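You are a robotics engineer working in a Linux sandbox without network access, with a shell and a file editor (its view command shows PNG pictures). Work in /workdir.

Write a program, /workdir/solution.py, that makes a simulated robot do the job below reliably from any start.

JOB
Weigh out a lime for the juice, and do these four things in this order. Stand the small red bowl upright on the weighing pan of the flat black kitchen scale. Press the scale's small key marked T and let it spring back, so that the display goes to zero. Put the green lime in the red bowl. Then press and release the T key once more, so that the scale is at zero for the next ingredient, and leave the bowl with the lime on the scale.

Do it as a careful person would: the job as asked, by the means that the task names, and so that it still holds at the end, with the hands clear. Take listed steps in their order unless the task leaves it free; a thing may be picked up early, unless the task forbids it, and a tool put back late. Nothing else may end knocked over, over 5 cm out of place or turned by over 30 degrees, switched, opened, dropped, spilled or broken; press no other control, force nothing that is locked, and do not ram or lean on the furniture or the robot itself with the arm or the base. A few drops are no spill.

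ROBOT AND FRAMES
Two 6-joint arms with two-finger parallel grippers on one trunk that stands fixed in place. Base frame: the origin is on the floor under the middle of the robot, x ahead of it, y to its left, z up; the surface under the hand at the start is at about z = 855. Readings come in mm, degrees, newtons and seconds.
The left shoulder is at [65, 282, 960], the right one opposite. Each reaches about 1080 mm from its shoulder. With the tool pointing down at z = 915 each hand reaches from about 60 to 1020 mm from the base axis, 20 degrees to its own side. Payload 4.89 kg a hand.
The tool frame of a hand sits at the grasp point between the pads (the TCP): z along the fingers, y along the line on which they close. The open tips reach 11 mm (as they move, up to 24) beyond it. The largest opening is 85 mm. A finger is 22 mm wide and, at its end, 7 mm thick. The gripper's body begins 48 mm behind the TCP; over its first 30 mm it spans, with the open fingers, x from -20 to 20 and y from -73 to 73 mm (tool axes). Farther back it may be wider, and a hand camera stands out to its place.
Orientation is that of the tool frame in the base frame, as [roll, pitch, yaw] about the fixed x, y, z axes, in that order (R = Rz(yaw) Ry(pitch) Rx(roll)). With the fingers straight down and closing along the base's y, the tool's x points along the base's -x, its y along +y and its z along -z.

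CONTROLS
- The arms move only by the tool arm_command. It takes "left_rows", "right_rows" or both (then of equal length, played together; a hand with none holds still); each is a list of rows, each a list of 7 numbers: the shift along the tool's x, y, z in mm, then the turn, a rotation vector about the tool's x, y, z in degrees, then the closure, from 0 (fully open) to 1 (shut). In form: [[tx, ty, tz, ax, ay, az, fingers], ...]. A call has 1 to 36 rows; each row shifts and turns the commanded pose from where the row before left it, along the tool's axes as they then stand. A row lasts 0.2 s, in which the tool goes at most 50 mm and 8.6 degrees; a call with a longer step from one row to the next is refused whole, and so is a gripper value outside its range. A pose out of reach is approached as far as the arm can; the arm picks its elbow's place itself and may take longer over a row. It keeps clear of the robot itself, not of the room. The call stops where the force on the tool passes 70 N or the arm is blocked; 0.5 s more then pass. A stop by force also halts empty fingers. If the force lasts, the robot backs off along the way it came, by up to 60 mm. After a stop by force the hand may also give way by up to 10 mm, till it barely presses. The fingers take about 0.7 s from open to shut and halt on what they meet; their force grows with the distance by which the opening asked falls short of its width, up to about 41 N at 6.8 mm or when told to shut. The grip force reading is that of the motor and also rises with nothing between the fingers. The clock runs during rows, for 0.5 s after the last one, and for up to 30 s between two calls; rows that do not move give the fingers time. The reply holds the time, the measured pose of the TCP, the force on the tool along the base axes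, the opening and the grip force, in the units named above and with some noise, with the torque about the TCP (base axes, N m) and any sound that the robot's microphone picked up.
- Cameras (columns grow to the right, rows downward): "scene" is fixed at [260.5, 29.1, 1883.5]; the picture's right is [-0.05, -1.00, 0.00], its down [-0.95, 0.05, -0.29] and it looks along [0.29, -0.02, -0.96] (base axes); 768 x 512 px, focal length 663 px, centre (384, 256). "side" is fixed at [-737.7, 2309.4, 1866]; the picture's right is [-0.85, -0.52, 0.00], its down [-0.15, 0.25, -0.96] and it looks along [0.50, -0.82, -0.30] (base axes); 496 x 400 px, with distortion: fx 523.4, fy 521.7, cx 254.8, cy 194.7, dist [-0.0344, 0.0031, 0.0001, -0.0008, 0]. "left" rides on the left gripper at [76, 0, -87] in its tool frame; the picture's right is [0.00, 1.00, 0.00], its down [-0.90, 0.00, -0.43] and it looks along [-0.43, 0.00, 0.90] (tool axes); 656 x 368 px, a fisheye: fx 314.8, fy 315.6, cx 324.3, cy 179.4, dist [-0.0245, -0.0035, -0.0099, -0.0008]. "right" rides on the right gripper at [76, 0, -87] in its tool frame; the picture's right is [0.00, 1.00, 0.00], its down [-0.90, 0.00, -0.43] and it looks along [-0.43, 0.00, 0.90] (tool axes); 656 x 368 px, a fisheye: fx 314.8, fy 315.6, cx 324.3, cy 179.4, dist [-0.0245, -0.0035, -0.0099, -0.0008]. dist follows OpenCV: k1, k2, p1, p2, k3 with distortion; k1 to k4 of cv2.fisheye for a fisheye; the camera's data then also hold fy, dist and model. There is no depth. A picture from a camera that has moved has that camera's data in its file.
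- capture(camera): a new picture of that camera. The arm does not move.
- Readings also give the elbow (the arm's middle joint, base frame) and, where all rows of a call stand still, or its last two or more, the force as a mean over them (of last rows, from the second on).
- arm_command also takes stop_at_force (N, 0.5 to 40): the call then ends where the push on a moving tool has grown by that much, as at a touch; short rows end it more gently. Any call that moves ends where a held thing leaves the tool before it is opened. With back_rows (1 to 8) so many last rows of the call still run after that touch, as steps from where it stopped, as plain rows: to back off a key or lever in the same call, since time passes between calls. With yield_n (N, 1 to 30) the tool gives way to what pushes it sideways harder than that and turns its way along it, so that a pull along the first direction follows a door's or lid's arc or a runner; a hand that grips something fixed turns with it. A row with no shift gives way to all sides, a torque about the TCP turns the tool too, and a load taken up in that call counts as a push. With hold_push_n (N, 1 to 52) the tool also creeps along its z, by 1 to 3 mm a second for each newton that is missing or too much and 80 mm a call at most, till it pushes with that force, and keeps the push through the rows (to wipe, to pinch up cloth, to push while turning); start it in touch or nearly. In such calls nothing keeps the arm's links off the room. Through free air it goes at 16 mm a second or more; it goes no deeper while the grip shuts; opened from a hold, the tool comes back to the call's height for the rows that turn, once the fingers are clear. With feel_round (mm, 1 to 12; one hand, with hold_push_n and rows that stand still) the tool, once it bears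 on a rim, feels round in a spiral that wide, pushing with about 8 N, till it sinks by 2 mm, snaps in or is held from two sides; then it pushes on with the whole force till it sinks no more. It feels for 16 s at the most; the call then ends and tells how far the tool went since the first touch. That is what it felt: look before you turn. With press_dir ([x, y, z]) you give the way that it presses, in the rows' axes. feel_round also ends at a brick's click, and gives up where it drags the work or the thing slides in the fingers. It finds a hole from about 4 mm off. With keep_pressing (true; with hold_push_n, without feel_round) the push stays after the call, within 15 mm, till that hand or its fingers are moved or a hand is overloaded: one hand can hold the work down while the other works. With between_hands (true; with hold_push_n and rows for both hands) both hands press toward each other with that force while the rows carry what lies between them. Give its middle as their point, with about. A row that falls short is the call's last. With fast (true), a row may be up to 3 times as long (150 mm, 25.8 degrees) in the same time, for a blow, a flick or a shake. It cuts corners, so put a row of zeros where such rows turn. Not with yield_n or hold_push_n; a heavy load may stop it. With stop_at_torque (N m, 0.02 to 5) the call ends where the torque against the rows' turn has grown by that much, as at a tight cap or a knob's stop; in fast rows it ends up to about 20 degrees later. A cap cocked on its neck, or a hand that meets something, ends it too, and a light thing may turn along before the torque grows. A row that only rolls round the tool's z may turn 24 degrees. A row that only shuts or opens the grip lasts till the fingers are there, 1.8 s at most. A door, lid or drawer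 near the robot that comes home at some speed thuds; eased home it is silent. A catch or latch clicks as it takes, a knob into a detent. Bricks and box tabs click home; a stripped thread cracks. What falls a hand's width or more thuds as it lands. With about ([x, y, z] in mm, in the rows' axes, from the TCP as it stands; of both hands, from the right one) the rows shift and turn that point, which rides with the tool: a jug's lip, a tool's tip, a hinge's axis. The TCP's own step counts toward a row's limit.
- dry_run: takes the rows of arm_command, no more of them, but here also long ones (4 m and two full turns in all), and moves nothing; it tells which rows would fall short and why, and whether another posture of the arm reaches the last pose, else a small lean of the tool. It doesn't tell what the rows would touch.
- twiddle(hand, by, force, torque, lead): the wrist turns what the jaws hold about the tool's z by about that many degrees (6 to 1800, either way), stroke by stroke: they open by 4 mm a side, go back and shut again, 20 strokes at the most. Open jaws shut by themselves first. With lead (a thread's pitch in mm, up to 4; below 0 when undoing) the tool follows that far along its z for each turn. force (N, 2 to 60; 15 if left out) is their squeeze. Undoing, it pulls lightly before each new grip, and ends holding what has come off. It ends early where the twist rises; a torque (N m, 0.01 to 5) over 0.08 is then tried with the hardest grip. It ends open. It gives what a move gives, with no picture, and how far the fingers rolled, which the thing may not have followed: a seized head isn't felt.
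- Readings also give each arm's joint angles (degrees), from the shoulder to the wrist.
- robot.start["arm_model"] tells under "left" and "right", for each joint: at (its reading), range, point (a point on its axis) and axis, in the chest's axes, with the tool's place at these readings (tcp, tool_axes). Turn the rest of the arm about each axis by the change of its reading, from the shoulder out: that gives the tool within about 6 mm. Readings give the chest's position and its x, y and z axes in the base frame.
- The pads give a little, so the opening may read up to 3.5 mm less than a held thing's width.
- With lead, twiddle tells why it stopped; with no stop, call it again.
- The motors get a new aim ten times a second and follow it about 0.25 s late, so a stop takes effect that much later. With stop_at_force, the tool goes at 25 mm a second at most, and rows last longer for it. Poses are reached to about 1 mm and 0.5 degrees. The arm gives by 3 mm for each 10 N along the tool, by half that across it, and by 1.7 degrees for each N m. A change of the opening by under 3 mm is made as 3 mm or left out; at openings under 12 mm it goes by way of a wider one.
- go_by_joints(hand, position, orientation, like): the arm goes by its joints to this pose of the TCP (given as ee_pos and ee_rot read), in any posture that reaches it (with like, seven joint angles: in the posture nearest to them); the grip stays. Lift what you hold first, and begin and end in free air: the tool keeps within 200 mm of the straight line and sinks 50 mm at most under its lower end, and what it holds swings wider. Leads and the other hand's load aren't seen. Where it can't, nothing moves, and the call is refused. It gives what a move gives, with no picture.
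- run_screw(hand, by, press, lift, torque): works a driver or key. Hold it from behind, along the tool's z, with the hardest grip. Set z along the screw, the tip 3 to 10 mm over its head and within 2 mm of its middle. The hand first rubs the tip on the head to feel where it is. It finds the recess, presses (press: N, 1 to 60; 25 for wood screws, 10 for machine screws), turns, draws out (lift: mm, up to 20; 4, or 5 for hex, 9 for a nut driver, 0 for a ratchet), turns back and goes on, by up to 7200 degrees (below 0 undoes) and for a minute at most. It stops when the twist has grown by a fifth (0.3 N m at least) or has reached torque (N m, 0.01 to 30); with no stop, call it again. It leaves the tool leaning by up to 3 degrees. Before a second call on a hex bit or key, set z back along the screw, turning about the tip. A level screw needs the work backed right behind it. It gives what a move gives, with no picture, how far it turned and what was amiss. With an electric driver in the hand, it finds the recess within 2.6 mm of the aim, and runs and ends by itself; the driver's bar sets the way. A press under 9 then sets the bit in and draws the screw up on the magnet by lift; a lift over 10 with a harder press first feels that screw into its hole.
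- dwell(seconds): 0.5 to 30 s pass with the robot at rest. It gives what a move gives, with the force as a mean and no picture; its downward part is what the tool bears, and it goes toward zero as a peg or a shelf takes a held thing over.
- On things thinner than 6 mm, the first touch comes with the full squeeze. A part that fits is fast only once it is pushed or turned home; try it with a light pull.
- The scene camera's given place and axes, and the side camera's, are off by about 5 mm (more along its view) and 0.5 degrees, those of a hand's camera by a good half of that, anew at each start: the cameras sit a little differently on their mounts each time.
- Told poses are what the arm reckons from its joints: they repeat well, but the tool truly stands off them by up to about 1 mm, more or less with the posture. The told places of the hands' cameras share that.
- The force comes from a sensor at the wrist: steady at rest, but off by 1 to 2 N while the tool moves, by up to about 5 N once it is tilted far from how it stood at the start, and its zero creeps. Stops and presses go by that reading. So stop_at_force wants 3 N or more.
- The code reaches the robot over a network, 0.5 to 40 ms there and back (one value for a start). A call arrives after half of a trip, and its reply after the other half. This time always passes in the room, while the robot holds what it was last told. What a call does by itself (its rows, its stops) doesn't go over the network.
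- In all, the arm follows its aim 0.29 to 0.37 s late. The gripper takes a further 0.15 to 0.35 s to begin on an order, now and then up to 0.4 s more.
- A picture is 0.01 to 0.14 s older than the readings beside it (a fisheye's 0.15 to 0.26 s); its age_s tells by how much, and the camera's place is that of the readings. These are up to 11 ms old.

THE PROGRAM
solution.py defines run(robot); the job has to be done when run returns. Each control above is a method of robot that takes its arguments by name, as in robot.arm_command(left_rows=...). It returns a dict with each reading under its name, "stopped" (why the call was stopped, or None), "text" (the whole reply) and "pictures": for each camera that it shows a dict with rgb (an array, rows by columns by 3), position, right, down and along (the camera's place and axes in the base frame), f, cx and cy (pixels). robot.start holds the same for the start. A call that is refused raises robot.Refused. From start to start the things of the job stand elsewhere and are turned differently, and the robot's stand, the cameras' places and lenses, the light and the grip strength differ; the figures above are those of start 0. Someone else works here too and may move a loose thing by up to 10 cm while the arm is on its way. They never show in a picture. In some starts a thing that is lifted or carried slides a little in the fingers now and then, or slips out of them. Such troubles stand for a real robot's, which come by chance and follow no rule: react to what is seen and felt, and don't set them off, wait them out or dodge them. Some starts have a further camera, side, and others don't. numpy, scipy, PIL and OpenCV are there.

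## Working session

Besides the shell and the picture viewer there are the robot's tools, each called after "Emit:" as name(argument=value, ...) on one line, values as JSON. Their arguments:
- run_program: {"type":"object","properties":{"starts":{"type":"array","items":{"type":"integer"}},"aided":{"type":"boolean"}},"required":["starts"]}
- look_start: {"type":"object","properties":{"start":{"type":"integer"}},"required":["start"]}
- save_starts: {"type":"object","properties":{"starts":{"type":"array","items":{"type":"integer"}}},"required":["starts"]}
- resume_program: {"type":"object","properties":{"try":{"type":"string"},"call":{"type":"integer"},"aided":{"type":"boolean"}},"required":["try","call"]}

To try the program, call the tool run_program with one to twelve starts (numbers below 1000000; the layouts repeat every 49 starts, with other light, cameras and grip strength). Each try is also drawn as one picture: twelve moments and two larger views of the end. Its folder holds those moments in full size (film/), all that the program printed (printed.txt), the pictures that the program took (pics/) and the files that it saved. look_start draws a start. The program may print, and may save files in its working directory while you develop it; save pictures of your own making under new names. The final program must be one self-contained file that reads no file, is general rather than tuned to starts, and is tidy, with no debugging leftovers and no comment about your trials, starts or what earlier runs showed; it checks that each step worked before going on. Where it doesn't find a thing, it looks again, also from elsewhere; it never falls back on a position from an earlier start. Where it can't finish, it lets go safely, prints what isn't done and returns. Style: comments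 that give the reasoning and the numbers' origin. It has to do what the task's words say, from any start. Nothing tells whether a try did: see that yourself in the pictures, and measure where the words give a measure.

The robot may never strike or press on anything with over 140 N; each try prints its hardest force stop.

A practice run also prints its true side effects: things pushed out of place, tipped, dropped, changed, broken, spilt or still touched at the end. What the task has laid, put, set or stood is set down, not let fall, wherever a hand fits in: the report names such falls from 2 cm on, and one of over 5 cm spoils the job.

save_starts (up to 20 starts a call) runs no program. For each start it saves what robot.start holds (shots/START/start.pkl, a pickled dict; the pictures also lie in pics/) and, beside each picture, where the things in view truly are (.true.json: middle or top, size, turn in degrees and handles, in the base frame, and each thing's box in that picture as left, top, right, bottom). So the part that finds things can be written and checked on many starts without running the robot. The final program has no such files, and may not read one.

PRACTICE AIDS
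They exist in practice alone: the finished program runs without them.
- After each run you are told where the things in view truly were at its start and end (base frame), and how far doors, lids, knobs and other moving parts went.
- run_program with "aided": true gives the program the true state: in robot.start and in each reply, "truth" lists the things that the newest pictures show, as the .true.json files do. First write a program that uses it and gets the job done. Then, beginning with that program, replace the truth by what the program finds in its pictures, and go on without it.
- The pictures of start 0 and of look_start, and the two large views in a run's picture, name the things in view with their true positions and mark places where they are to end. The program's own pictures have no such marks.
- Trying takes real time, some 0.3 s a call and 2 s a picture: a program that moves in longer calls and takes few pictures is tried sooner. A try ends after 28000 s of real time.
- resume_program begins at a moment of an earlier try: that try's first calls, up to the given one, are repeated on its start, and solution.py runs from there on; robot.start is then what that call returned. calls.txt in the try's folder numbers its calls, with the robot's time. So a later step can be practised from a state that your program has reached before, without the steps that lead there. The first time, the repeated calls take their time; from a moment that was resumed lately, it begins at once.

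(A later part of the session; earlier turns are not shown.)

```bash
cd /workdir && cat src/a_geo.py src/b_motion.py
```

```text
import collections
import itertools
import math

import cv2
import numpy as np
from scipy import ndimage
from scipy.optimize import least_squares, minimize
from scipy.spatial.transform import Rotation

COUNTER_Z = 855.0
UP = np.array([0.0, 0.0, 1.0])
BOWL_WALL = np.array([(0, 2.5), (23, 2.5), (39, 15.0), (47, 29.0)])


# ---------------------------------------------------------------------------
# Poses. A pose is a 4 x 4 matrix; most helpers also take stacks of them.
# ---------------------------------------------------------------------------

def grid(*axes):
    return np.array(list(itertools.product(*axes)), float)


def unit(v):
    v = np.asarray(v, float)
    return v / (np.linalg.norm(v, axis=-1, keepdims=True) + 1e-12)


def make_pose(rot, pos):
    rot, pos = np.asarray(rot, float), np.asarray(pos, float)
    pose = np.zeros(np.broadcast_shapes(rot.shape[:-2], pos.shape[:-1]) + (4, 4))
    pose[..., :3, :3], pose[..., :3, 3], pose[..., 3, 3] = rot, pos, 1.0
    return pose


def turn(axis, degrees):
    vector = np.radians(np.asarray(degrees, float))[..., None] * unit(axis)
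    flat = Rotation.from_rotvec(vector.reshape(-1, 3)).as_matrix()
    return flat.reshape(vector.shape[:-1] + (3, 3))


def flat_pose(x, y, yaw, z=0.0):
    return make_pose(turn(UP, yaw), np.stack(np.broadcast_arrays(x, y, z), -1))


def apply(pose, points):
    return np.asarray(points, float) @ np.swapaxes(pose[..., :3, :3], -1, -2) + (
        pose[..., None, :3, 3] if pose.ndim > 2 else pose[:3, 3])


def shifted(pose, vector):
    return make_pose(pose[..., :3, :3], pose[..., :3, 3] + vector)


def tool_rotation(heading, lean, roll):
    """Fingers down, leaning by `lean` toward `heading`, rolled about their own axis.

    With no roll the hand camera is on the side that faces away from the heading.
    """
    return turn(UP, heading) @ turn([0, 1, 0], 180.0 - np.asarray(lean, float)) @ turn(UP, roll)


def camera_pose(picture):
    return make_pose(Rotation.from_matrix(np.stack([picture[k] for k in ("right", "down", "along")], -1))
                     .as_matrix(), picture["position"])


def between(a, b, step_mm, step_deg):
    """Poses along the straight way from a (left out) to b."""
    vector = Rotation.from_matrix(a[:3, :3].T @ b[:3, :3]).as_rotvec()
    shift = b[:3, 3] - a[:3, 3]
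    count = max(1, math.ceil(max(np.linalg.norm(shift) / step_mm,
                                 math.degrees(np.linalg.norm(vector)) / step_deg)))
    part = np.arange(1, count + 1)[:, None] / count
    return make_pose(a[:3, :3] @ Rotation.from_rotvec(part * vector).as_matrix(),
                     a[:3, 3] + part * shift)


def pose_gap(a, b):
    """How far the hand's outermost parts (some 200 mm from the TCP) travel from a to b."""
    cosine = ((a[..., :3, :3] * b[..., :3, :3]).sum((-1, -2)) - 1) / 2
    return (np.linalg.norm(a[..., :3, 3] - b[..., :3, 3], axis=-1)
            + 200.0 * np.arccos(np.clip(cosine, -1, 1)))


# ---------------------------------------------------------------------------
# The robot's shape, as balls (x, y, z, radius)
# ---------------------------------------------------------------------------

def tip_reach(width):
    """How far the finger tips stand beyond the TCP: 11 mm open, 24 mm shut.

    Each finger swings on a link of 57 mm that stands out by 40 degrees when open.
    """
    sine = math.sin(math.radians(40)) - (85.0 - width) / 114.0
    return 11.0 + 57.0 * (math.sqrt(1 - sine ** 2) - math.cos(math.radians(40)))


def finger_balls(width):
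    """Both fingers with their linkage, in the tool frame; the first 16 balls are the pads."""
    tip, half = tip_reach(width), width / 2
    swing = math.radians(40) - math.asin(math.sin(math.radians(40)) - (85.0 - width) / 114.0)
    knuckle = np.array([30.6 + 31.7 * math.cos(swing - 0.12), -83.5 + 31.7 * math.sin(swing - 0.12)])
    outer, inner, root = np.array([half + 25, tip - 51]), np.array([half + 8, tip - 44]), np.array([13, -77])
    pads = [(x, side * (half + 3.5), tip - z, 4.0)
            for z in (3.5, 12, 21, 30) for x in (-7.5, 7.5) for side in (-1, 1)]
    links = []
    for side in (-1, 1):
        for y, z in np.linspace(knuckle, outer, 4):
            links += [(x, side * y, z, 9.0) for x in (-6, 6)]
        for y, z in np.linspace(root, inner, 3)[1:]:
            links += [(x, side * y, z, 9.0) for x in (-12, 12)]
        links += [(0, side * (half + 9), tip - 34, 9.0), (0, side * 36, -84, 16.0)]
    return np.array(pads + links)


# Wrist flange, gripper housing, the block on its back, and the camera on its bracket.
HOUSING_BALLS = np.array(
    [(0, 0, z, 40.0) for z in (-200, -180, -160, -140, -122)]
    + [(x, y, -105, 16.0) for x in (-16, 16) for y in (-16, 16)]
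    + [(0, y, -80, 18.0) for y in (-15, 15)]
    + [(-49, y, z, 7.0) for y in (-13, 13) for z in (-109, -84)]
    + [(48, 0, -115, 8.0), (62, 0, -109, 8.0)]
    + [(83 + x, y, -98 + z, 8.0) for y in (-7, 7) for x, z in ((11, -4), (4, 11), (-11, 4), (-4, -11))])


class ArmShape:
    """Kinematics of one arm in the posture of the start: elbow up, wrist not flipped.

    Joint angles are in radians and leave out the model's unused third joint.
    """

    def __init__(self, model, chest):
        points, axes = np.array(model["point"]), np.array(model["axis"])

        def across(v):
            return np.linalg.norm(v - axes[1] * (v @ axes[1]))

        self.base = points[0] + chest
        self.sense = np.sign(axes[0][2])
        self.offsets = (points - points[0]) @ axes[1]
        self.upper, self.fore = across(points[3] - points[1]), across(points[4] - points[3])
        self.wrist = abs((points[6] - points[5]) @ axes[5])
        self.tool = abs((model["tcp"] - points[5]) @ axes[6])
        limits = np.delete(np.array(model["range"]), 2, 0) + [3.0, -3.0]
        # Stay off the stretched elbow and the flat wrist, where the joints would race.
        limits[2, 0], limits[4] = 10.0, (14.0, 166.0)
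        self.limits = np.radians(limits)

    def joints(self, poses):
        """The angles for tool poses; out of reach, the elbow's is below its limit."""
        z = poses[..., :3, 2]
        reach = poses[..., :3, 3] - self.tool * z - self.base
        ratio = self.offsets[5] / np.hypot(reach[..., 0], reach[..., 1])
        heading = np.arctan2(reach[..., 1], reach[..., 0]) - np.arcsin(np.clip(ratio, -1, 1))
        ahead = np.stack([np.cos(heading), np.sin(heading), 0 * heading], -1)
        side = np.cross(UP, ahead)
        link = unit(np.cross(z, side))
        reach = reach - self.wrist * link
        out, high = (reach * ahead).sum(-1), reach[..., 2]
        cosine = (out ** 2 + high ** 2 - self.upper ** 2 - self.fore ** 2) / (2 * self.upper * self.fore)
        bend = np.arccos(np.clip(cosine, -1, 1))
        lift = np.arctan2(out, high) - np.arctan2(self.fore * np.sin(bend),
                                                  self.upper + self.fore * np.cos(bend))
        slope = np.arctan2(-link[..., 2], (link * ahead).sum(-1))
        back = -poses[..., :3, 0]
        roll = np.arctan2((np.cross(link, back) * z).sum(-1), (link * back).sum(-1))
        return np.stack([self.sense * heading, lift, bend, lift + bend - slope,
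                         np.arccos(np.clip(self.sense * (z * side).sum(-1), -1, 1)), self.sense * roll], -1)

    def place(self, joints):
        """The tool's pose, the links' balls, and the room in mm that the arm has from itself.

        A degree left to a joint's limit counts as 4 mm of that room.
        """
        heading, lift, bend, nod, yaw, roll = np.moveaxis(joints, -1, 0)[..., None]
        ahead = np.concatenate([np.cos(heading), self.sense * np.sin(heading), 0 * heading], -1)
        side = np.cross(UP, ahead)
        inner, outer = self.offsets[1] * side, self.offsets[3] * side
        elbow = self.base + self.upper * (np.sin(lift) * ahead + np.cos(lift) * UP)
        fore_end = elbow + self.fore * (np.sin(lift + bend) * ahead + np.cos(lift + bend) * UP)
        wrist2 = fore_end + self.offsets[5] * side
        link = np.cos(lift + bend - nod) * ahead - np.sin(lift + bend - nod) * UP
        wrist3 = wrist2 + self.wrist * link
        z = self.sense * np.cos(yaw) * side + np.sin(yaw) * np.cross(side, link)
        x = -np.cos(roll) * link - self.sense * np.sin(roll) * np.cross(z, link)
        pose = make_pose(np.stack([x, np.cross(z, x), z], -1), wrist3 + self.tool * z)

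        # Start, end, radius and number of balls of each link, as they look in the pictures.
        # The forearm touches things some 26 mm sooner than its end looks.
        fore_tip = fore_end + 26 * unit(fore_end - elbow)
        tubes = [(self.base + inner, elbow + inner, 62, 6), (elbow + inner / 2, elbow + outer, 62, 2),
                 (elbow + outer, fore_tip + outer, 48, 12), (fore_end + outer - 0.2 * inner, wrist2, 42, 6),
                 (wrist2 - 26 * link, wrist3, 42, 6), (wrist3 - 26 * z, wrist3 + 20 * z, 42, 3)]
        centres = np.concatenate([a[..., None, :] + (b - a)[..., None, :] * np.linspace(0, 1, count)[:, None]
                                  for a, b, _, count in tubes], -2)
        radii = np.concatenate([[radius] * count for _, _, radius, count in tubes])

        room = 4 * np.degrees(np.minimum(joints - self.limits[:, 0], self.limits[:, 1] - joints).min(-1))
        # With the wrist above the shoulder's axis, the arm's heading would be undecided.
        room = np.minimum(room, ((wrist3 - self.base) * ahead).sum(-1) - 110)
        hand = apply(pose, [(0, 0, -150), (0, 0, -70), (0, 0, 0), (62, 0, -100)])
        shoulder = self.base + 0 * inner
        for a, b, radius in ((shoulder + inner, elbow + inner, 62), (elbow + outer, fore_end + outer, 42),
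                             (shoulder - 160 * UP, shoulder + 20 * UP, 70)):
            span, offset = (b - a)[..., None, :], hand - a[..., None, :]
            part = np.clip((offset * span).sum(-1, keepdims=True) / (span ** 2).sum(-1, keepdims=True), 0, 1)
            room = np.minimum(room, np.linalg.norm(offset - part * span, axis=-1).min(-1) - radius - 45)
        return pose, centres, radii, room


# ---------------------------------------------------------------------------
# Obstacles: signed distance of points from simple solids
# ---------------------------------------------------------------------------

class Solid:
    """A gap to a solid counts `weight` times: what is well known and takes no harm may be passed closely."""

    weight = 1.0

    def weighted(self, weight):
        self.weight = weight
        return self

    def gaps(self, centres, radii):
        return self.weight * (self.distance(centres) - radii)


class Box(Solid):
    def __init__(self, pose, low, high):
        self.pose = pose
        self.middle, self.half = np.add(high, low) / 2, np.subtract(high, low) / 2

    def distance(self, points):
        over = np.abs((points - self.pose[:3, 3]) @ self.pose[:3, :3] - self.middle) - self.half
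        x, y, z = over[..., 0], over[..., 1], over[..., 2]
        outside = np.sqrt(np.maximum(x, 0) ** 2 + np.maximum(y, 0) ** 2 + np.maximum(z, 0) ** 2)
        return outside + np.minimum(np.maximum(np.maximum(x, y), z), 0)


class Post(Solid):
    """An upright cylinder; heights count from the counter."""

    def __init__(self, xy, radius, low, high):
        self.xy, self.radius = np.array(xy[:2], float), radius
        self.middle, self.half = COUNTER_Z + (low + high) / 2, (high - low) / 2

    def distance(self, points):
        out = np.hypot(points[..., 0] - self.xy[0], points[..., 1] - self.xy[1]) - self.radius
        over = np.abs(points[..., 2] - self.middle) - self.half
        return np.hypot(np.maximum(out, 0), np.maximum(over, 0)) + np.minimum(np.maximum(out, over), 0)


class Balls(Solid):
    def __init__(self, centres, radii):
        self.centres, self.radii = np.asarray(centres, float), np.asarray(radii, float)

    def distance(self, points):
        square = ((points ** 2).sum(-1)[..., None] + (self.centres ** 2).sum(-1)
                  - 2 * points @ self.centres.T)
        return (np.sqrt(np.maximum(square, 0)) - self.radii).min(-1)


class Dish(Solid):
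    """The bowl as a shell of 5 mm, so that fingers can straddle its wall."""

    def __init__(self, pose):
        self.pose = pose

    def distance(self, points):
        local = (points - self.pose[:3, 3]) @ self.pose[:3, :3]
        out, high = np.hypot(local[..., 0], local[..., 1]), local[..., 2]
        gaps = []
        for (r, z), (dr, dz) in zip(BOWL_WALL, np.diff(BOWL_WALL, axis=0)):
            part = np.clip(((out - r) * dr + (high - z) * dz) / (dr ** 2 + dz ** 2), 0, 1)
            gaps.append(np.hypot(out - r - part * dr, high - z - part * dz))
        return np.min(gaps, 0) - 2.5


# ---------------------------------------------------------------------------
# Free ways
# ---------------------------------------------------------------------------

# Millimetres that the hand travels for one radian of each joint, roughly.
JOINT_LEVERS = np.array([600.0, 600.0, 450.0, 260.0, 240.0, 110.0])
# The least gap of a way that may be taken; the shapes of robot and things hold a few mm to spare.
PASSABLE = 1.0


class Body:
    """An arm with its hand at one opening, and the balls of what it carries (tool frame)."""

    def __init__(self, shape, width, load=()):
        self.shape = shape
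        self.local = np.vstack([finger_balls(np.clip(width, 0, 85)), HOUSING_BALLS, *load])

    def balls(self, joints):
        pose, centres, radii, room = self.shape.place(joints)
        return (pose, np.concatenate([apply(pose, self.local[:, :3]), centres], -2),
                np.concatenate([self.local[:, 3], radii]), room)

    def gaps(self, joints, solids):
        """The free distances in mm from the arm's own limits and from each of the solids."""
        _, centres, radii, room = self.balls(joints)
        return np.array([room] + [solid.gaps(centres, radii).min(-1) for solid in solids])

    def gap(self, joints, solids):
        return self.gaps(joints, solids).min(0)

    def gap_at(self, poses, solids):
        return self.gap(self.shape.joints(poses), solids)

    def least_gap(self, way, solids):
        """The least gap along a way. Where it starts too near a solid, only getting nearer again counts."""
        gaps = self.gaps(way, solids)
        return (gaps + np.minimum.accumulate(np.maximum(PASSABLE + 2 - gaps, 0), axis=1)).min()

    def crowding(self, joints, solids, extra):
        """What a millimetre of way costs at each of the postures, and how that changes with them."""
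        def cost(gap):
            # Steep near contact, so that the narrowest place decides; gentle far out.
            inside = np.minimum(gap, 0) / 6
            near, far = 300 * np.exp(-np.maximum(gap, 0) / 6), 3 * np.exp(-np.maximum(gap, -30) / 25)
            return near * (1 - inside + inside ** 2 / 2) + far, -near / 6 * (1 - inside) - far / 25

        nudge = 1e-4
        poses, centres, radii, room = self.balls(joints + nudge * np.eye(7, 6, -1)[:, None])
        plain = cost(room)[0] + (extra(poses) if extra else 0)
        total, push = plain[0].copy(), np.zeros_like(centres[0])
        for solid in solids:
            gaps = solid.gaps(centres[0], radii)
            least = gaps.min(1)
            share = np.exp((least[:, None] - gaps) / 1.5)
            value, slope = cost(least - 1.5 * np.log(share.sum(1)))
            total += value
            weight = share * (slope / share.sum(1))[:, None]
            active = weight < -2e-4
            if active.any():
                probes = solid.gaps(centres[0][active] + 0.1 * np.eye(4, 3, -1)[:, None], 0.0)
                push[active] += weight[active][:, None] * (probes[1:] - probes[0]).T / 0.1
        change = plain[1:] - plain[0] + ((centres[1:] - centres[0]) * push).sum((-1, -2))
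        return total, change.T / nudge

    def relax(self, guess, solids, extra=None):
        """Bends a guessed row of postures away from the solids while keeping it short."""
        way = resample(guess, 8.0)
        tight = 1 + 3 * (self.gap(way, solids) < 25)
        effort = np.concatenate([[0], np.cumsum(way_steps(way) * (tight[1:] + tight[:-1]) / 2)])
        count = int(np.clip(effort[-1] / 50, 10, 70))
        ticks = np.linspace(0, effort[-1], count)
        way = np.stack([np.interp(ticks, effort, column) for column in way.T], -1)
        spacing = np.maximum(way_steps(way), 2.0)
        # Sine waves leave both ends in place, and bend long stretches as readily as short ones.
        orders = np.arange(1, min(count - 1, 32))
        waves = np.sin(np.pi * np.linspace(0, 1, count)[:, None] * orders) / orders

        def bent(values):
            return way + waves @ values.reshape(-1, 6) / JOINT_LEVERS

        def objective(values):
            postures = bent(values)
            crowd, slope = self.crowding(postures, solids, extra)
            steps = np.diff(postures, axis=0) * JOINT_LEVERS
            # Equal to a step's length at the first spacing; hurrying past a solid gains nothing.
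            length = (spacing + (steps ** 2).sum(1) / spacing) / 2
            price = 1 + (crowd[1:] + crowd[:-1]) / 2
            pull = (price / spacing)[:, None] * steps
            gradient = slope / JOINT_LEVERS * np.convolve(length, [0.5, 0.5])[:, None]
            gradient[1:] += pull
            gradient[:-1] -= pull
            total = price @ length
            return 1e3 * math.log(total), 1e3 * (waves.T @ gradient).ravel() / total

        best = minimize(objective, np.zeros(6 * len(orders)), jac=True, method="L-BFGS-B",
                        options={"maxiter": 120, "maxfun": 160, "ftol": 3e-6, "maxcor": 25})
        return bent(best.x)

    def find_way(self, start, goal, solids, outward, extra=None):
        """The roomiest way found between two postures, and its least gap.

        Each guess first draws back along `outward`, out from among the things, and crosses there.
        """
        ends = np.stack([start, goal])
        wanted = min(self.least_gap(ends, solids) - 2, 16)
        straight = resample(ends, 8.0)
        if extra is None and self.least_gap(straight, solids) > wanted + 14:
            return straight, wanted
        guesses, part = [], np.linspace(0, 1, 13)
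        for back, rise, swing in itertools.product((60, 140, 220, 300), (20, 130), (0, -70, 70)):
            legs = []
            for end in ends:
                pose = self.shape.place(end)[0]
                drawn = make_pose(turn(UP, swing * part ** 3) @ pose[:3, :3],
                                  pose[:3, 3] + part[:, None] * (back * outward + rise * UP))
                joints = self.shape.joints(drawn)
                joints[0] = end
                usable = ((self.shape.place(joints[1:])[3] > 0)
                          & (np.abs(np.diff(joints, axis=0)).max(1) < 1.0))
                legs.append(joints[:1 + int(np.cumprod(usable).sum())])
            guesses.append(resample(np.vstack([legs[0], legs[1][::-1]]), 20.0))
        guesses.append(resample(ends, 20.0))
        guesses.sort(key=lambda guess: (3 + np.maximum(10 - self.gap(guess, solids), 0)
                                        + (0.3 * extra(self.shape.place(guess)[0]) if extra else 0)).sum())
        best = None, -math.inf
        for guess in guesses[:2] + guesses[3:10:3]:
            for _ in range(2):
                guess = resample(self.relax(guess, solids, extra), 4.0)
                gap = self.least_gap(guess, solids)
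                if gap > best[1]:
                    best = guess, gap
                if gap > wanted:
                    return best
            if best[1] > max(8, 0.7 * wanted):
                break
        return best


def way_steps(way):
    return np.linalg.norm(np.diff(way, axis=0) * JOINT_LEVERS, axis=1)


def resample(way, step):
    length = np.concatenate([[0], np.cumsum(way_steps(way) + 1e-9)])
    ticks = np.linspace(0, length[-1], max(3, math.ceil(length[-1] / step) + 1))
    return np.stack([np.interp(ticks, length, column) for column in way.T], -1)


# ---------------------------------------------------------------------------
# Driving one hand
# ---------------------------------------------------------------------------

class Hand:
    def __init__(self, robot, side):
        self.robot, self.side = robot, side
        self.shape = ArmShape(robot.start["arm_model"][side], np.array(robot.start["chest position"]))
        # The poses of held things and their balls, in the tool frame.
        self.held, self.load = {}, []
        self.camera_fix, self.camera_offsets = np.eye(4), []
        self.read(robot.start)
        self.closure = float(np.clip(1 - self.width / 85, 0, 1))
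        self.mount = np.linalg.inv(self.pose) @ camera_pose(robot.start["pictures"][side])

    def read(self, reply):
        angles = reply[self.side + "_ee_rot"]
        self.pose = make_pose(Rotation.from_euler("xyz", angles, degrees=True).as_matrix(),
                              reply[self.side + "_ee_pos"])
        self.joints = self.shape.joints(self.pose)
        self.width = float(reply[self.side + "_grip_width"])
        self.stopped = reply.get("stopped")
        self.force = reply[self.side + "_gripper_force"]  #DBG
        if self.stopped: print("  reply:", self.stopped, self.width, self.force)  #DBG

    def body(self, width=None):
        return Body(self.shape, self.width if width is None else width, self.load)

    def as_solid(self, pose=None):
        """The whole arm, as it stands or with the tool at a pose, as a rough obstacle for the other one."""
        pose, centres, radii, _ = self.shape.place(self.joints if pose is None else self.shape.joints(pose))
        return Balls([*centres[::2], *apply(pose, [(0, 0, -150), (15, 0, -70)])], [*radii[::2] + 15, 60, 105])

    def send(self, poses, **options):
        """One call whose rows lead through the given poses."""
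        rows, last = [], self.pose
        for pose in poses:
            step = np.linalg.inv(last) @ pose
            vector = Rotation.from_matrix(step[:3, :3]).as_rotvec(degrees=True)
            rows.append([*map(float, step[:3, 3]), *map(float, vector), self.closure])
            last = pose
        reply = self.robot.arm_command(**{self.side + "_rows": rows}, **options)
        self.read(reply)

    def set_opening(self, width):
        self.closure = float(np.clip(1 - width / 85, 0, 1))
        self.send([self.pose] * 3)

    def slide(self, goal, step=8.0, **options):
        """A short straight move."""
        self.send(between(self.pose, goal, max(step, pose_gap(self.pose, goal) / 35), step / 2), **options)

    def follow(self, way, solids):
        """Runs through a row of postures, slower where it is tight. False if it was stopped."""
        way = resample(way, 2.0)
        poses, gaps = self.shape.place(way)[0], self.body().gap(way, solids)
        shift = np.linalg.norm(np.diff(poses[:, :3, 3], axis=0), axis=1)
        swing = pose_gap(poses[:-1], poses[1:]) - shift
        # One measure for shift and turn: 42 of it in a row stay under both limits of a row.
        length = np.maximum.reduce([shift, 1.7 * swing, 0.6 * way_steps(way)]) + 1e-6
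        # The motors lag and so cut corners; rows hardly longer than the gap keep that harmless.
        speed = np.clip(1.2 * gaps, 8.0, 30.0 if self.load else 42.0)
        speed[[0, -1]] = 4.0
        for k in [*range(len(length)), *reversed(range(len(length)))]:
            speed[k:k + 2] = np.minimum(speed[k:k + 2], math.sqrt(speed[k:k + 2].min() ** 2 + 16.0 * length[k]))
        clock = np.concatenate([[0], np.cumsum(2 * length / (speed[1:] + speed[:-1]))])
        ticks = np.linspace(0, clock[-1], max(2, math.ceil(clock[-1])) + 1)[1:]
        stops = np.round(np.interp(ticks, clock, np.arange(len(way)))).astype(int)
        # Where the gap is small, a touch ends the call at a few newtons.
        tight = ndimage.maximum_filter1d(gaps[stops] < 12, 5)
        for stretch in np.split(np.arange(len(stops)), np.flatnonzero(np.diff(tight)) + 1):
            for part in np.array_split(stretch, math.ceil(len(stretch) / 36)):
                self.send(poses[stops[part]], **({"stop_at_force": 12.0} if tight[part[0]] else {}))
                if self.stopped or pose_gap(self.pose, poses[stops[part[-1]]]) > 12:
                    # Back off from whatever it was, by some 15 mm of the same way.
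                    here = np.argmin(pose_gap(self.pose, poses))
                    self.send(poses[np.maximum(here - np.arange(2, 10, 2), 0)]
                              if pose_gap(self.pose, poses[here]) < 12 else [self.pose])
                    return False
        return True
```

```bash
cd /workdir && cat src/c_see.py src/c_kitchen.py
```

```text
# ---------------------------------------------------------------------------
# Pictures
# ---------------------------------------------------------------------------

def ramp(value, low, high):
    return np.clip((value - low) / (high - low), 0, 1)


class View:
    """One picture of a hand's camera, as maps that tell how well each pixel fits a colour."""

    def __init__(self, picture, hand, screens=()):
        self.hand, self.screens = hand, list(screens)
        self.lens = {key: picture[key] for key in ("f", "fy", "cx", "cy", "dist")}
        self.told = camera_pose(picture)
        rgb = cv2.GaussianBlur(picture["rgb"].astype(np.float32), (0, 0), 0.7)
        height, width = rgb.shape[:2]

        # Of no use are the corners outside the fisheye's circle, the gripper's housing
        # at the lower border, and the fingers.
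        rows, columns = np.mgrid[:height, :width]
        blind = (np.hypot(columns - picture["cx"], rows - picture["cy"]) > 0.48 * width) | (rows > 0.93 * height)
        balls = finger_balls(np.clip(hand.width, 0, 85))
        centres = apply(hand.pose, balls[:, :3])
        sizes = picture["f"] * (1.3 * balls[:, 3] + 2) / np.linalg.norm(centres - self.eye, axis=1)
        fingers = np.zeros((height, width), np.uint8)
        for pixel, size in zip(self.project(centres), sizes):
            cv2.circle(fingers, tuple(int(value) for value in pixel), int(size), 1, -1)
        blind |= cv2.morphologyEx(fingers, cv2.MORPH_CLOSE, np.ones((13, 13), np.uint8)) > 0

        # Ratios of the channels don't change with the light's strength; the greys give its cast.
        log = np.log(cv2.GaussianBlur(rgb, (0, 0), 0.7) + 4)
        red, blue, bright = log[..., 0] - log[..., 1], log[..., 2] - log[..., 1], log.max(-1)
        grey = ~blind & (np.hypot(red, blue) < 0.3)
        if grey.sum() > 2000:
            red, blue = red - np.median(red[grey]), blue - np.median(blue[grey])
        # The scale and the blender's trim are about half as bright as the counter.
        bright = (bright - np.percentile(bright[~blind], 65)) / 0.6
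        self.maps = dict(
            zip("rgb", cv2.split(rgb)), open=(~blind).astype(np.float32), bright=bright, dark=-bright,
            red=ramp(red + np.minimum(blue, 0), 0.25, 1.0),
            green=ramp(-blue, 0.15, 0.5) * ramp(-red, -0.25, -0.1),
            orange=ramp(-blue, 0.25, 0.5) * ramp(red, 0.1, 0.28) * ramp(-blue - red, -0.4, -0.15),
            teal=ramp(-red, 0.1, 0.35) * ramp(blue, -0.25, -0.12),
            lilac=ramp(red + blue, 0.0, 0.12) * ramp(-np.hypot(red, blue), -0.35, -0.25) * ramp(bright, -1.5, -0.5))
        if hand.width > 80:
            hand.camera_offsets.append(camera_offset(self))

    @property
    def pose(self):
        return self.told @ self.hand.camera_fix

    @property
    def eye(self):
        return self.pose[:3, 3]

    def project(self, points):
        x, y, z = np.moveaxis((points - self.eye) @ self.pose[:3, :3], -1, 0)
        across = np.hypot(x, y) + 1e-9
        # The lens polynomial turns back on itself far outside the picture.
        angle = np.minimum(np.arctan2(across, z), 1.3)
        bent = angle * np.polyval([*self.lens["dist"][::-1], 1], angle ** 2) / across
        return np.stack([self.lens["cx"] + self.lens["f"] * x * bent, self.lens["cy"] + self.lens["fy"] * y * bent], -1)

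    def sample(self, points, *names):
        """The values of some maps where the points appear; 0 outside the picture."""
        pixels = np.moveaxis(self.project(points)[..., ::-1], -1, 0)
        return [ndimage.map_coordinates(self.maps[name], pixels, order=1) for name in names]

    def outline(self, corners, count):
        """Points spread along the outline of a convex body, and the outward direction across the sight."""
        rays = corners - self.eye
        ahead = unit(rays.mean(0))
        right = unit(np.cross(ahead, self.pose[:3, 1] + 0.01 * self.pose[:3, 2]))
        flat = rays @ np.stack([right, np.cross(ahead, right)], -1) / np.maximum(rays @ ahead, 1.0)[:, None]
        hull = cv2.convexHull((1e3 * flat).astype(np.float32), returnPoints=False)[:, 0]
        hull = np.append(hull, hull[0])
        length = np.concatenate([[0], np.cumsum(np.linalg.norm(np.diff(flat[hull], axis=0), axis=1))])
        ticks = (np.arange(count) + 0.5) * length[-1] / count
        points = np.stack([np.interp(ticks, length, column) for column in corners[hull].T], -1)
        along = np.diff(corners[hull], axis=0)[np.searchsorted(length, ticks) - 1]
        normals = unit(np.cross(along, points - self.eye))
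        return points, normals * np.sign(((points - corners.mean(0)) * normals).sum(-1, keepdims=True))

    def hidden(self, points, solids):
        """Which points lie behind one of the solids, a held thing or the other arm."""
        rays = points[..., None, :] + np.linspace(0.03, 0.9, 30)[:, None] * (self.eye - points)[..., None, :]
        return np.any([(solid.distance(rays) < 2).any(-1) for solid in [*solids, *self.screens]]
                      + [np.zeros(points.shape[:-1], bool)], 0)


def camera_offset(view):
    """How far the camera sits off its told place, from where the edges of the wide open fingers show."""
    # A pad is 22 x 7.5 x 37.5 mm; its light back plate begins 1.3 mm behind its face.
    corners = np.array([(11, 1.3, 0), (11, 1.3, -37.5), (11, 7.5, -37.5), (11, 7.5, 0), (11, 0, 0),
                        (-11, 0, 0), (-11, 0, -37.5)]) + [0, view.hand.width / 2, tip_reach(view.hand.width)]
    line = np.linspace(corners[:-1], corners[1:], 14)[2:-2].reshape(-1, 3)
    points = apply(view.hand.pose, np.vstack([line, line * [1, -1, 1]]))
    light = np.log(view.maps["r"] + view.maps["g"] + view.maps["b"] + 30)
    view.maps["steep"] = np.sqrt(ndimage.gaussian_gradient_magnitude(light, 0.8))
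    best = np.zeros(3)
    for step in (1.0, 0.25):
        offsets = best + step * grid(range(-7, 8), range(-7, 8), range(-14, 15, 2))
        shifts = (offsets - view.hand.camera_fix[:3, 3]) @ view.pose[:3, :3].T
        fit = view.sample(points - shifts[:, None], "steep")[0].mean(1)
        best = offsets[np.argmax(fit - 0.002 * ((offsets / CAMERA_PLAY[:3]) ** 2).sum(1))]
    return best


def counter_edge(views, headings, distances):
    """The frame of the counter's front edge: x points inward, the origin is the point nearest to the robot.

    The edge is rounded and catches the light; 12 mm farther in, the flat top begins and is darker.
    """
    points = grid(range(-900, 901, 30), distances, (0,))[:, [1, 0, 2]].reshape(-1, len(distances), 3)
    gap = round(5 / (distances[1] - distances[0]))
    frames, scores, lines = flat_pose(0, 0, headings, COUNTER_Z), [], []
    for frame in frames:
        total, count, spots = 0, 10, apply(frame, points)
        for view in views:
            usable, bright = view.sample(spots, "open", "bright")
            usable = ((np.minimum(usable[:, :-2 * gap], usable[:, 2 * gap:]) > 0.9)
                      & (np.linalg.norm(spots[:, gap:-gap] - view.eye, axis=-1) < 750))
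            total = total + (np.clip(bright[:, :-2 * gap] - bright[:, 2 * gap:], -0.25, 0.25) * usable).sum(0)
            count = count + usable.sum(0)
        # The cupboard's front has such lines too, but behind each of them another one soon follows.
        fall = total / count
        following = ndimage.maximum_filter1d(np.abs(np.append(fall[2 * gap:], np.zeros(2 * gap))), 7 * gap,
                                             origin=-(7 * gap // 2))
        scores.append((fall - 0.7 * following) * np.sqrt(count))
        lines.append((np.diff(fall) ** 2 * count[1:]).sum())
    # All those lines run the same way, which a chance streak doesn't.
    scores = np.array(scores) * (np.abs(headings - headings[np.argmax(lines)]) < 4)[:, None]
    heading, distance = np.unravel_index(np.argmax(scores), scores.shape)
    return frames[heading] @ flat_pose(distances[gap + distance] - 12, 0, 0)


# ---------------------------------------------------------------------------
# What the things look like
# ---------------------------------------------------------------------------

def lathe(*rings, count=48):
    """Corners of a round body with the given (radius, height) rings."""
    angle = np.linspace(0, 2 * np.pi, count, endpoint=False)
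    return np.vstack([np.column_stack([radius * np.cos(angle), radius * np.sin(angle), np.full(count, height)])
                      for radius, height in rings])


def slab(half_x, half_y, rounding, *heights):
    corner = lathe(*((rounding, height) for height in heights), count=24)
    return np.vstack([corner + middle for middle in grid((-1, 1), (-1, 1), (0,)) * [half_x - rounding, half_y - rounding, 0]])


# A convex part: its corners, its colour, how many points of its outline are used, and the
# greatest upward share of their outward direction (higher up, the part meets other parts).
Part = collections.namedtuple("Part", "corners colour count rising", defaults=(1.1,))
# A thing: its parts; points inside the first one's colour; half its width; the contrast, and the
# number of outline points in sight, that no chance pattern reaches; the turns that look different.
Looks = collections.namedtuple("Looks", "parts core radius sure enough turns", defaults=((0,),))

# All sizes were measured in pictures of the things; they count from the middle of the foot.
# The scale's x points away from its display, the blender's away from its dial.
SCALE_TOP, LIME_RADIUS = 18.0, 21.0
PAN, DISPLAY, KEY = np.array([(19.5, 0, SCALE_TOP), (-84.5, 0, SCALE_TOP + 0.3), (-84.5, -55, 21.0)])
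LOOKS = {
    "blender": Looks([Part(lathe((71, 150), (71, 170)), "dark", 40, 0.0),
                      Part(lathe((82, 0), (82, 15)), "dark", 56, -0.1),
                      Part(lathe((35, -78))[:, ::-1] + [0, 0, 75], "dark", 20)],
                     lathe((64, 160), count=12), 86, 0.52, 25, range(-180, 180, 10)),
    "holder": Looks([Part(lathe((37, 0), (37, 170)), "orange", 48, 0.25)],
                    lathe((24, 15), (24, 85), (24, 155), count=6), 60, 0.62, 18),
    "juicer": Looks([Part(lathe((98, 15), (103, 170), (90, 240)), "lilac", 56, 0.25)],
                    lathe((70, 60), (70, 190), count=8), 103, 0.32, 22),
    "scale": Looks([Part(slab(107, 83, 16, 11, SCALE_TOP - 1), "dark", 40),
                    Part(slab(12, 30, 0.5, 0) + DISPLAY, "bright", 28)],
                   lathe((68, SCALE_TOP), count=16), 85, 0.6, 35, range(-180, 180, 6)),
    "brush": Looks([Part(np.vstack([slab(14, 19, 8, 3, 50), slab(8, 16, 4, 115)]), "teal", 36, 0.25)],
                   lathe((12, 15), (12, 55), (12, 100), count=6), 22, 0.54, 14),
    "bowl": Looks([Part(lathe((23, 0), (33.5, 6.5), (41, 14), (46.5, 23), (50, 30.7)), "red", 48)],
                  lathe((30, 22), count=8), 50, 0.33, 14),
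    "lime": Looks([Part(lathe(*((19.7 * math.sin(a), LIME_RADIUS - 20.5 * math.cos(a))
                                for a in np.linspace(0.2, 2.94, 9))), "green", 28)],
                  lathe((13, LIME_RADIUS), count=8), 20, 0.43, 12),
}


def thing_solids(name, pose):
    """The room that a thing takes up: a little more than its outline."""
    foot = pose[:3, 3]
    if name == "scale":
        return [Box(pose, [-109, -85, 0], [111, 85, 19]).weighted(2.0)]
    if name == "bowl":
        return [Dish(pose).weighted(2.5)]
    if name == "lime":
        return [Balls([foot + LIME_RADIUS * UP], [LIME_RADIUS]).weighted(1.5)]
    if name == "holder":
        # The spoons fan out above the tube, and topple at a light touch.
        return [Post(foot, 37, 0, 210), Post(foot, 60, 205, 315)]
    if name == "brush":
        return [Post(foot, 22, 0, 120)]
    if name == "blender":
        # Foot, body, jar, dial and handle.
        return [Post(foot, 86, 0, 80), Post(foot, 81, 0, 120), Post(foot, 75, 0, 410),
                Post(apply(pose, [-90, 0, 0]), 27, 45, 105), Post(apply(pose, [16, -98, 0]), 25, 200, 370)]
    return [Post(foot, 108, 0, 430), Post(foot, 122, 50, 170)]


def edges(name, pose, view, screens):
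    """For each part: its colour, and the points of its outline that nothing hides, with their directions."""
    for part in LOOKS[name].parts:
        corners = apply(pose, part.corners)
        sight = corners.mean(0) - view.eye
        # A part on a thing's side is seen only from that side.
        side = (corners.mean(0) - pose[:3, 3]) * [1, 1, 0] * (np.ptp(corners[:, 2]) > 1)
        if (np.linalg.norm(corners - view.eye, axis=1).min() > 30 and sight @ view.pose[:3, 2] > 0
                and side @ unit(sight) < 1 - 0.3 * np.linalg.norm(side)):
            points, normals = view.outline(corners, part.count)
            keep = (normals[:, 2] < part.rising) & ~view.hidden(points, screens)
            yield part.colour, points[keep], normals[keep]


def contrast(name, pose, view, screens, shifts, spread):
    """For each shift of the pose: the summed contrast of the outline's points (up to 1 each), and how many are in sight."""
    total, seen = np.zeros(len(shifts)), np.zeros(len(shifts))
    for colour, points, normals in edges(name, pose, view, screens):
        pairs = points + shifts[:, None] + spread * np.array([-1, 1])[:, None, None, None] * normals
        (inner, outer), usable = view.sample(pairs, colour, "open")
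        usable = usable.min(0) > 0.9
        total += (np.clip(inner - outer, -1, 1) * usable).sum(-1)
        seen += usable.sum(-1)
    return total, seen


def measure(name, pose, view, screens, reach):
    """Outline points with their directions, and how far out (within `reach`) the picture's edge lies from each."""
    found = [np.empty((0, 7))]
    for colour, points, normals in edges(name, pose, view, screens):
        if len(points):
            step = 0.5 * np.linalg.norm(points - view.eye, axis=1).mean() / view.lens["f"]
            ticks = step * np.arange(-int(reach / step) - 8, int(reach / step) + 9)
            usable, values, *rgb = view.sample(points[:, None] + ticks[:, None] * normals[:, None],
                                               "open", colour, "r", "g", "b")
            # The colour's fall across 2 pixels on either side tells which edge it is...
            fall = ndimage.correlate1d(values, np.array([1, 1, 1, 1, 0, -1, -1, -1, -1]) / 4)
            fall *= ndimage.minimum_filter1d(usable, 9, mode="constant") > 0.9
            near = np.abs(np.arange(len(ticks)) - np.argmax(fall, 1)[:, None]) <= 4
            # ...and the steepest change in the picture itself tells where it is, however blurred.
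            change = np.linalg.norm(ndimage.gaussian_filter1d(rgb, 1.5, order=1), axis=0)
            peak = 1 + np.argmax((change * near * (fall > 0))[:, 1:-1], 1)
            before, top, after = np.take_along_axis(change, peak[:, None] + [-1, 0, 1], 1).T
            good = (fall.max(1) > 0.3) & (top >= np.maximum(before, after))
            offset = ticks[peak] + step * (after - before) / (2 * (2 * top - before - after) + 1e-6)
            found.append(np.column_stack([points, normals, offset])[good])
< truncated lines 256-262 >
...f the middle, a longer number reaches
    out to 20 mm, and only a 0 has strokes on both sides with none across between them.
    """
    points = apply(scale, DISPLAY + grid(np.arange(5, -2.1, -0.5), np.arange(26, -2.1, -0.5), (0,))).reshape(15, 57, 3)
    light, usable = view.sample(points, "g", "open")
    sight = view.eye - points[7, 28]
    if usable.min() < 0.9 or sight @ sight > 420 * sight[2] or view.hidden(points[::7, ::7], screens).any():
        return None
    ink = 1 - light / ndimage.grey_closing(light.max(0), 21)
    strokes = min(ink[:, 24:31].mean(0).max(), ink[:, 39:46].mean(0).max())
    return bool(strokes > 0.15 and max(ink[:, 12:19].max(), ink[2:-2, 33:38].max(0).min()) < 0.6 * strokes)


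# ---------------------------------------------------------------------------
# Making the sightings agree
# ---------------------------------------------------------------------------

# How far a camera may sit off its told place: mm along its axes, then radians about them.
CAMERA_PLAY = np.array([2.0, 2.0, 4.0, *np.radians([0.25] * 3)])


class Sighting:
    """A thing's outline in one view: points of the thing, and the planes of sight on which they were seen."""

    def __init__(self, name, pose, view, screens, reach):
        points, normals, offsets = np.hsplit(measure(name, pose, view, screens, reach), [3, 6])
        rays = unit(points + offsets * normals - view.eye)
        self.hand, self.told, self.points = view.hand, view.told, apply(np.linalg.inv(pose), points)
        self.planes = unit(normals - rays * (normals * rays).sum(-1, keepdims=True)) @ view.pose[:3, :3]
        # An edge is good to about a pixel, the arm's pose and a thing's sizes to about a millimetre.
        self.noise = np.hypot(np.linalg.norm(points - view.eye, axis=1) / view.lens["f"], 1.0)

    def misfit(self, pose):
        """The points' distances from their planes, and their slopes by the thing's place and the camera's."""
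        camera = self.told @ self.hand.camera_fix
        seen, normals = apply(np.linalg.inv(camera) @ pose, self.points), self.planes @ camera[:3, :3].T
        swing = np.cross(self.points @ pose[:3, :3].T, normals)[:, 2:]
        slopes = np.hstack([normals[:, :2], swing, -self.planes, np.cross(self.planes, seen)])
        return (seen * self.planes).sum(-1) / self.noise, slopes / self.noise[:, None]


class Stay:
    """A thing for as long as it stands in one place, and the sightings of it there."""

    def __init__(self, pose, can_turn):
        self.pose, self.can_turn, self.sightings, self.doubts = pose, can_turn, [], 0


def adjust(stays, hands=()):
    """Moves the things, and the given hands' cameras on their mounts, till all sightings agree."""
    first = 3 * len(stays)
    # The fingers, 110 mm before the camera, show its offset to about a millimetre.
    by_fingers = np.hstack([np.eye(3), np.cross([0, 25, 110], np.eye(3))])
    for softness in (8.0, 4.0, 2.0, 1.5, 1.5):
        # A thing is only kept from leaping along a direction that the views leave open.
        normal = np.diag(np.append([(0.002, 0.002, 30.0 if stay.can_turn else 1e9) for stay in stays],
                                   np.zeros(6 * len(hands))))
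        pull = np.zeros(len(normal))

        def add(columns, errors, slopes, weights):
            normal[np.ix_(columns, columns)] += slopes.T @ (weights[:, None] * slopes)
            pull[columns] += slopes.T @ (weights * errors)

        camera_columns = {hand: [*first + 6 * k + np.arange(6)] for k, hand in enumerate(hands)}
        for hand, columns in camera_columns.items():
            fix = np.append(hand.camera_fix[:3, 3], Rotation.from_matrix(hand.camera_fix[:3, :3]).as_rotvec())
            add(columns, fix, np.eye(6), CAMERA_PLAY ** -2)
            add(columns, by_fingers @ fix - np.median(hand.camera_offsets, 0), by_fingers, np.array([2.0, 4.0, 1.0]))
        for k, stay in enumerate(stays):
            for sighting in stay.sightings:
                columns = [*range(3 * k, 3 * k + 3), *camera_columns.get(sighting.hand, [])]
                errors, slopes = sighting.misfit(stay.pose)
                # Stray edges count little; a sighting's points share their errors, and count as 12 at most.
                add(columns, errors, slopes[:, :len(columns)],
                    12 / max(len(errors), 12) / (1 + (errors / softness) ** 2))
        step = -np.linalg.solve(normal, pull)
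        for stay, (x, y, yaw) in zip(stays, step[:first].reshape(-1, 3)):
            stay.pose = shifted(stay.pose, [x, y, 0]) @ flat_pose(0, 0, math.degrees(yaw))
        for hand, change in zip(hands, step[first:].reshape(-1, 6)):
            hand.camera_fix = hand.camera_fix @ make_pose(Rotation.from_rotvec(change[3:]).as_matrix(), change[:3])


# ---------------------------------------------------------------------------
# What is known of the counter
# ---------------------------------------------------------------------------

# Farther off, the counter is seen at so flat an angle that distances are unsure.
SIGHT_RANGE = 680.0
FAR = 3000.0


class Kitchen:
    """The things on the counter, kept up to date by every picture."""

    def __init__(self, hands, frame):
        self.hands, self.frame = hands, frame
        self.cells = apply(frame, grid(range(10, 440, 10), range(-1000, 1001, 10), (0,)))
        self.orange = np.full(len(self.cells), np.nan)
        self.carrots = []
        self.stays, self.past, self.last_seen = {}, [], {}
        # The stretch of the counter's length on which things have been seen.
        self.ends = [FAR, -FAR]
        # What the newest picture showed, and how often a thing wasn't where it had been.
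        self.shown, self.zero, self.changes = set(), None, 0

    @property
    def poses(self):
        return {name: stay.pose for name, stay in self.stays.items()}

    def local(self, points):
        return apply(np.linalg.inv(self.frame), points)

    def forget(self, name):
        """Ends a thing's stay; its sightings there still tell how the cameras sit."""
        if name in self.stays:
            self.past.append(self.stays.pop(name))

    def expect(self, name, pose):
        self.forget(name)
        self.stays[name], self.last_seen[name] = Stay(pose, len(LOOKS[name].turns) > 1), pose[:3, 3]

    def add(self, view):
        held = [name for hand in self.hands for name in hand.held]
        self.shown = {name for name in LOOKS if name not in held and self.update(name, view)}
        adjust([*self.stays.values(), *self.past], self.hands)
        for name, stay in self.stays.items():
            self.last_seen[name] = stay.pose[:3, 3] = self.grounded(name, stay.pose[None, :3, 3])[0]
            along, radius = self.local(stay.pose[:3, 3])[1], LOOKS[name].radius
            self.ends = [min(self.ends[0], along - radius), max(self.ends[1], along + radius)]
        self.find_carrots(view)
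        self.zero = display_is_zero(self.poses["scale"], view, self.screens("scale")) if "scale" in self.shown else None

    def update(self, name, view):
        """Looks for a thing in a view, first where it was. True if it was seen."""
        looks, stay, missed = LOOKS[name], self.stays.get(name), False
        if stay:
            if np.linalg.norm(stay.pose[:3, 3] - view.eye) > SIGHT_RANGE:
                return False
            pose, fit, seen = self.best_near(name, stay.pose, view, 9)
            if seen >= 4 and fit * (seen + 6) > 0.8 * looks.sure * seen:
                sighting = Sighting(name, pose, view, self.screens(name), 4)
                if len(sighting.points) < 4 or np.percentile(np.abs(sighting.misfit(stay.pose)[0]), 70) < 4:
                    stay.sightings.append(sighting)
                    stay.doubts = 0
                    return seen >= 0.7 * looks.enough
            missed = contrast(name, stay.pose, view, self.screens(name), np.zeros((1, 3)), 3)[1][0] >= 1.3 * looks.enough
        pose, fit, seen = self.locate(name, view)
        if fit > looks.sure and seen >= looks.enough:
            self.changes += name in self.stays
            self.expect(name, pose)
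            self.stays[name].sightings.append(Sighting(name, pose, view, self.screens(name), 4))
            adjust([self.stays[name]])
            return True
        if missed:
            # What is to be gripped is better looked for anew; what is to be avoided is better kept.
            stay.doubts += 1
            if name in ("bowl", "lime") or stay.doubts > len(stay.sightings):
                self.forget(name)
                self.changes += 1
        return False

    def screens(self, name):
        return [solid for other, pose in self.poses.items() if other not in (name, "scale")
                for solid in thing_solids(other, pose)]

    def grounded(self, name, spots):
        """The spots, raised to the height at which the thing's foot would rest there."""
        height, poses = np.full(len(spots), COUNTER_Z), self.poses
        if name in ("bowl", "lime") and "scale" in poses:
            height += SCALE_TOP * np.all(np.abs(apply(np.linalg.inv(poses["scale"]), spots)[:, :2]) < (107, 83), 1)
        if name == "lime" and "bowl" in poses:
            # The bowl's floor is 4 mm thick, and flat as far as the lime rolls.
            inside = np.linalg.norm((spots - poses["bowl"][:3, 3])[:, :2], axis=1) < 40
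            height[inside] = poses["bowl"][2, 3] + 4
        return np.column_stack([spots[:, :2], height])

    def best_near(self, name, pose, view, reach, turns=(0,)):
        """The pose within `reach` and the given turns at which a thing's outline shows best, its contrast and points in sight."""
        ticks = np.linspace(-reach, reach, 13)
        spots = self.grounded(name, pose[:3, 3] + grid(ticks, ticks, (0,)))
        spread = max(reach / 6, 2.0 * np.linalg.norm(pose[:3, 3] - view.eye) / view.lens["f"], 2.0)
        poses, screens = pose @ flat_pose(0, 0, np.array(turns)), self.screens(name)
        totals, seen = np.stack([contrast(name, turned, view, screens, spots - pose[:3, 3], spread) for turned in poses], 1)
        # A few points in sight prove little, however well they fit.
        fits = totals / (seen.max(0) + 6)
        best = np.unravel_index(np.argmax(fits - 0.0005 * np.linalg.norm(spots - pose[:3, 3], axis=1)), fits.shape)
        return make_pose(poses[best[0], :3, :3], spots[best[1]]), fits[best], seen[best]

    def locate(self, name, view):
        """As best_near, but anywhere on the counter, or as far round a known place as things get moved."""
        looks, spots = LOOKS[name], self.grounded(name, self.cells)
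        if name in self.stays:
            spots = spots[np.linalg.norm(spots - self.poses[name][:3, 3], axis=1) < 140]
        for other, pose in self.poses.items():
            if other != name and not {name, other} <= {"scale", "bowl", "lime"}:
                apart = 0.6 * (looks.radius + LOOKS[other].radius)
                spots = spots[np.linalg.norm((spots - pose[:3, 3])[:, :2], axis=1) > apart]
        spots = spots[np.linalg.norm(spots - view.eye, axis=1) < SIGHT_RANGE]
        # Likely places have the thing's colour inside, and less of it all round.
        shares = []
        for points in (looks.core, looks.core * [2.3, 2.3, 1]):
            values, usable = view.sample(spots[:, None] + points, looks.parts[0].colour, "open")
            shares.append((np.clip(values, 0, 1.5) * usable).sum(1) / (usable.sum(1) + 1))
        likely, found = shares[0] - 0.6 * shares[1], []
        # All but the scale are round enough to be found without knowing how they are turned.
        turns, tries = (looks.turns[::2], 3) if name == "scale" else ((0,), 20)
        while len(found) < tries and likely.max(initial=0) > 0.15:
            spot = spots[np.argmax(likely)]
            likely[np.linalg.norm(spots - spot, axis=1) < 45] = 0
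            found.append(self.best_near(name, make_pose(self.frame[:3, :3], spot), view, 39, turns))
        if not found:
            return None, 0.0, 0
        pose = max(found, key=lambda find: find[1] * min(find[2], 30))[0]
        pose = self.best_near(name, pose, view, 21, looks.turns)[0]
        return self.best_near(name, pose, view, 9, (-3, 0, 3) if len(looks.turns) > 1 else (0,))

    def find_carrots(self, view):
        """Boxes round whatever shows orange 16 mm above the counter: that is the height of a carrot's middle."""
        points = self.cells + 16 * UP
        orange, usable = view.sample(points, "orange", "open")
        usable = (usable > 0.9) & (unit(view.eye - points)[:, 2] > 0.5)
        doubtful = usable & ((orange > 0.3) | (self.orange > 0.3))
        # The holder is orange too, and in a warm light so is the bowl.
        heights = {"bowl": 60, "lime": 70, "brush": 120}
        screens = [Post(pose[:3, 3], LOOKS[name].radius + 10, 0, heights.get(name, 430))
                   for name, pose in self.poses.items() if name != "scale"]
        usable[doubtful] = ~view.hidden(points[doubtful], screens)
        # The newest picture counts as much as all the earlier ones.
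        self.orange[usable] = np.where(np.isnan(self.orange), orange, (self.orange + orange) / 2)[usable]
        labels, count = ndimage.label((self.orange > 0.45).reshape(43, -1), np.ones((3, 3)))
        self.carrots = []
        for label in range(1, count + 1):
            cells = self.cells[labels.ravel() == label, :2]
            if len(cells) >= 4:
                middle, size, yaw = cv2.minAreaRect(cells.astype(np.float32))
                half = np.add(size, 10) / 2
                self.carrots.append(Box(flat_pose(*middle, yaw, COUNTER_Z), [*-half, 0], [*half, 34]).weighted(1.5))

    def solids(self, without=(), surveyed=True):
        """All that the arms must keep clear of; the counter comes first."""
        def beyond(depth, height, right=-FAR, left=FAR):
            return Box(self.frame, [depth, right, height], [FAR, left, FAR])

        solids = [Box(self.frame, [0, -FAR, -FAR], [FAR, FAR, 0]).weighted(2.5)]
        if not surveyed:
            return solids + [beyond(10, 0)]
        # The work top lies in a niche, measured here from the counter's edge: its back wall at 445,
        # utensils on that wall from 400, and all round cupboards from 125 with handles from 88.
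        # Its side walls may begin 25 mm beyond the outermost things.
        wall = max([445, *(self.local(pose[:3, 3])[0] + LOOKS[name].radius + 6
                           for name, pose in self.poses.items() if name in ("bowl", "lime"))])
        right, left = self.ends[0] - 25, self.ends[1] + 25
        solids += [beyond(wall, 0).weighted(2.0), beyond(400, 120), beyond(125, 470), beyond(88, 515),
                   beyond(125, 0, left=right), beyond(88, 345, left=right), beyond(88, 0, right=left)]
        return solids + self.carrots + [solid for name, pose in self.poses.items() if name not in without
                                        for solid in thing_solids(name, pose)]
```

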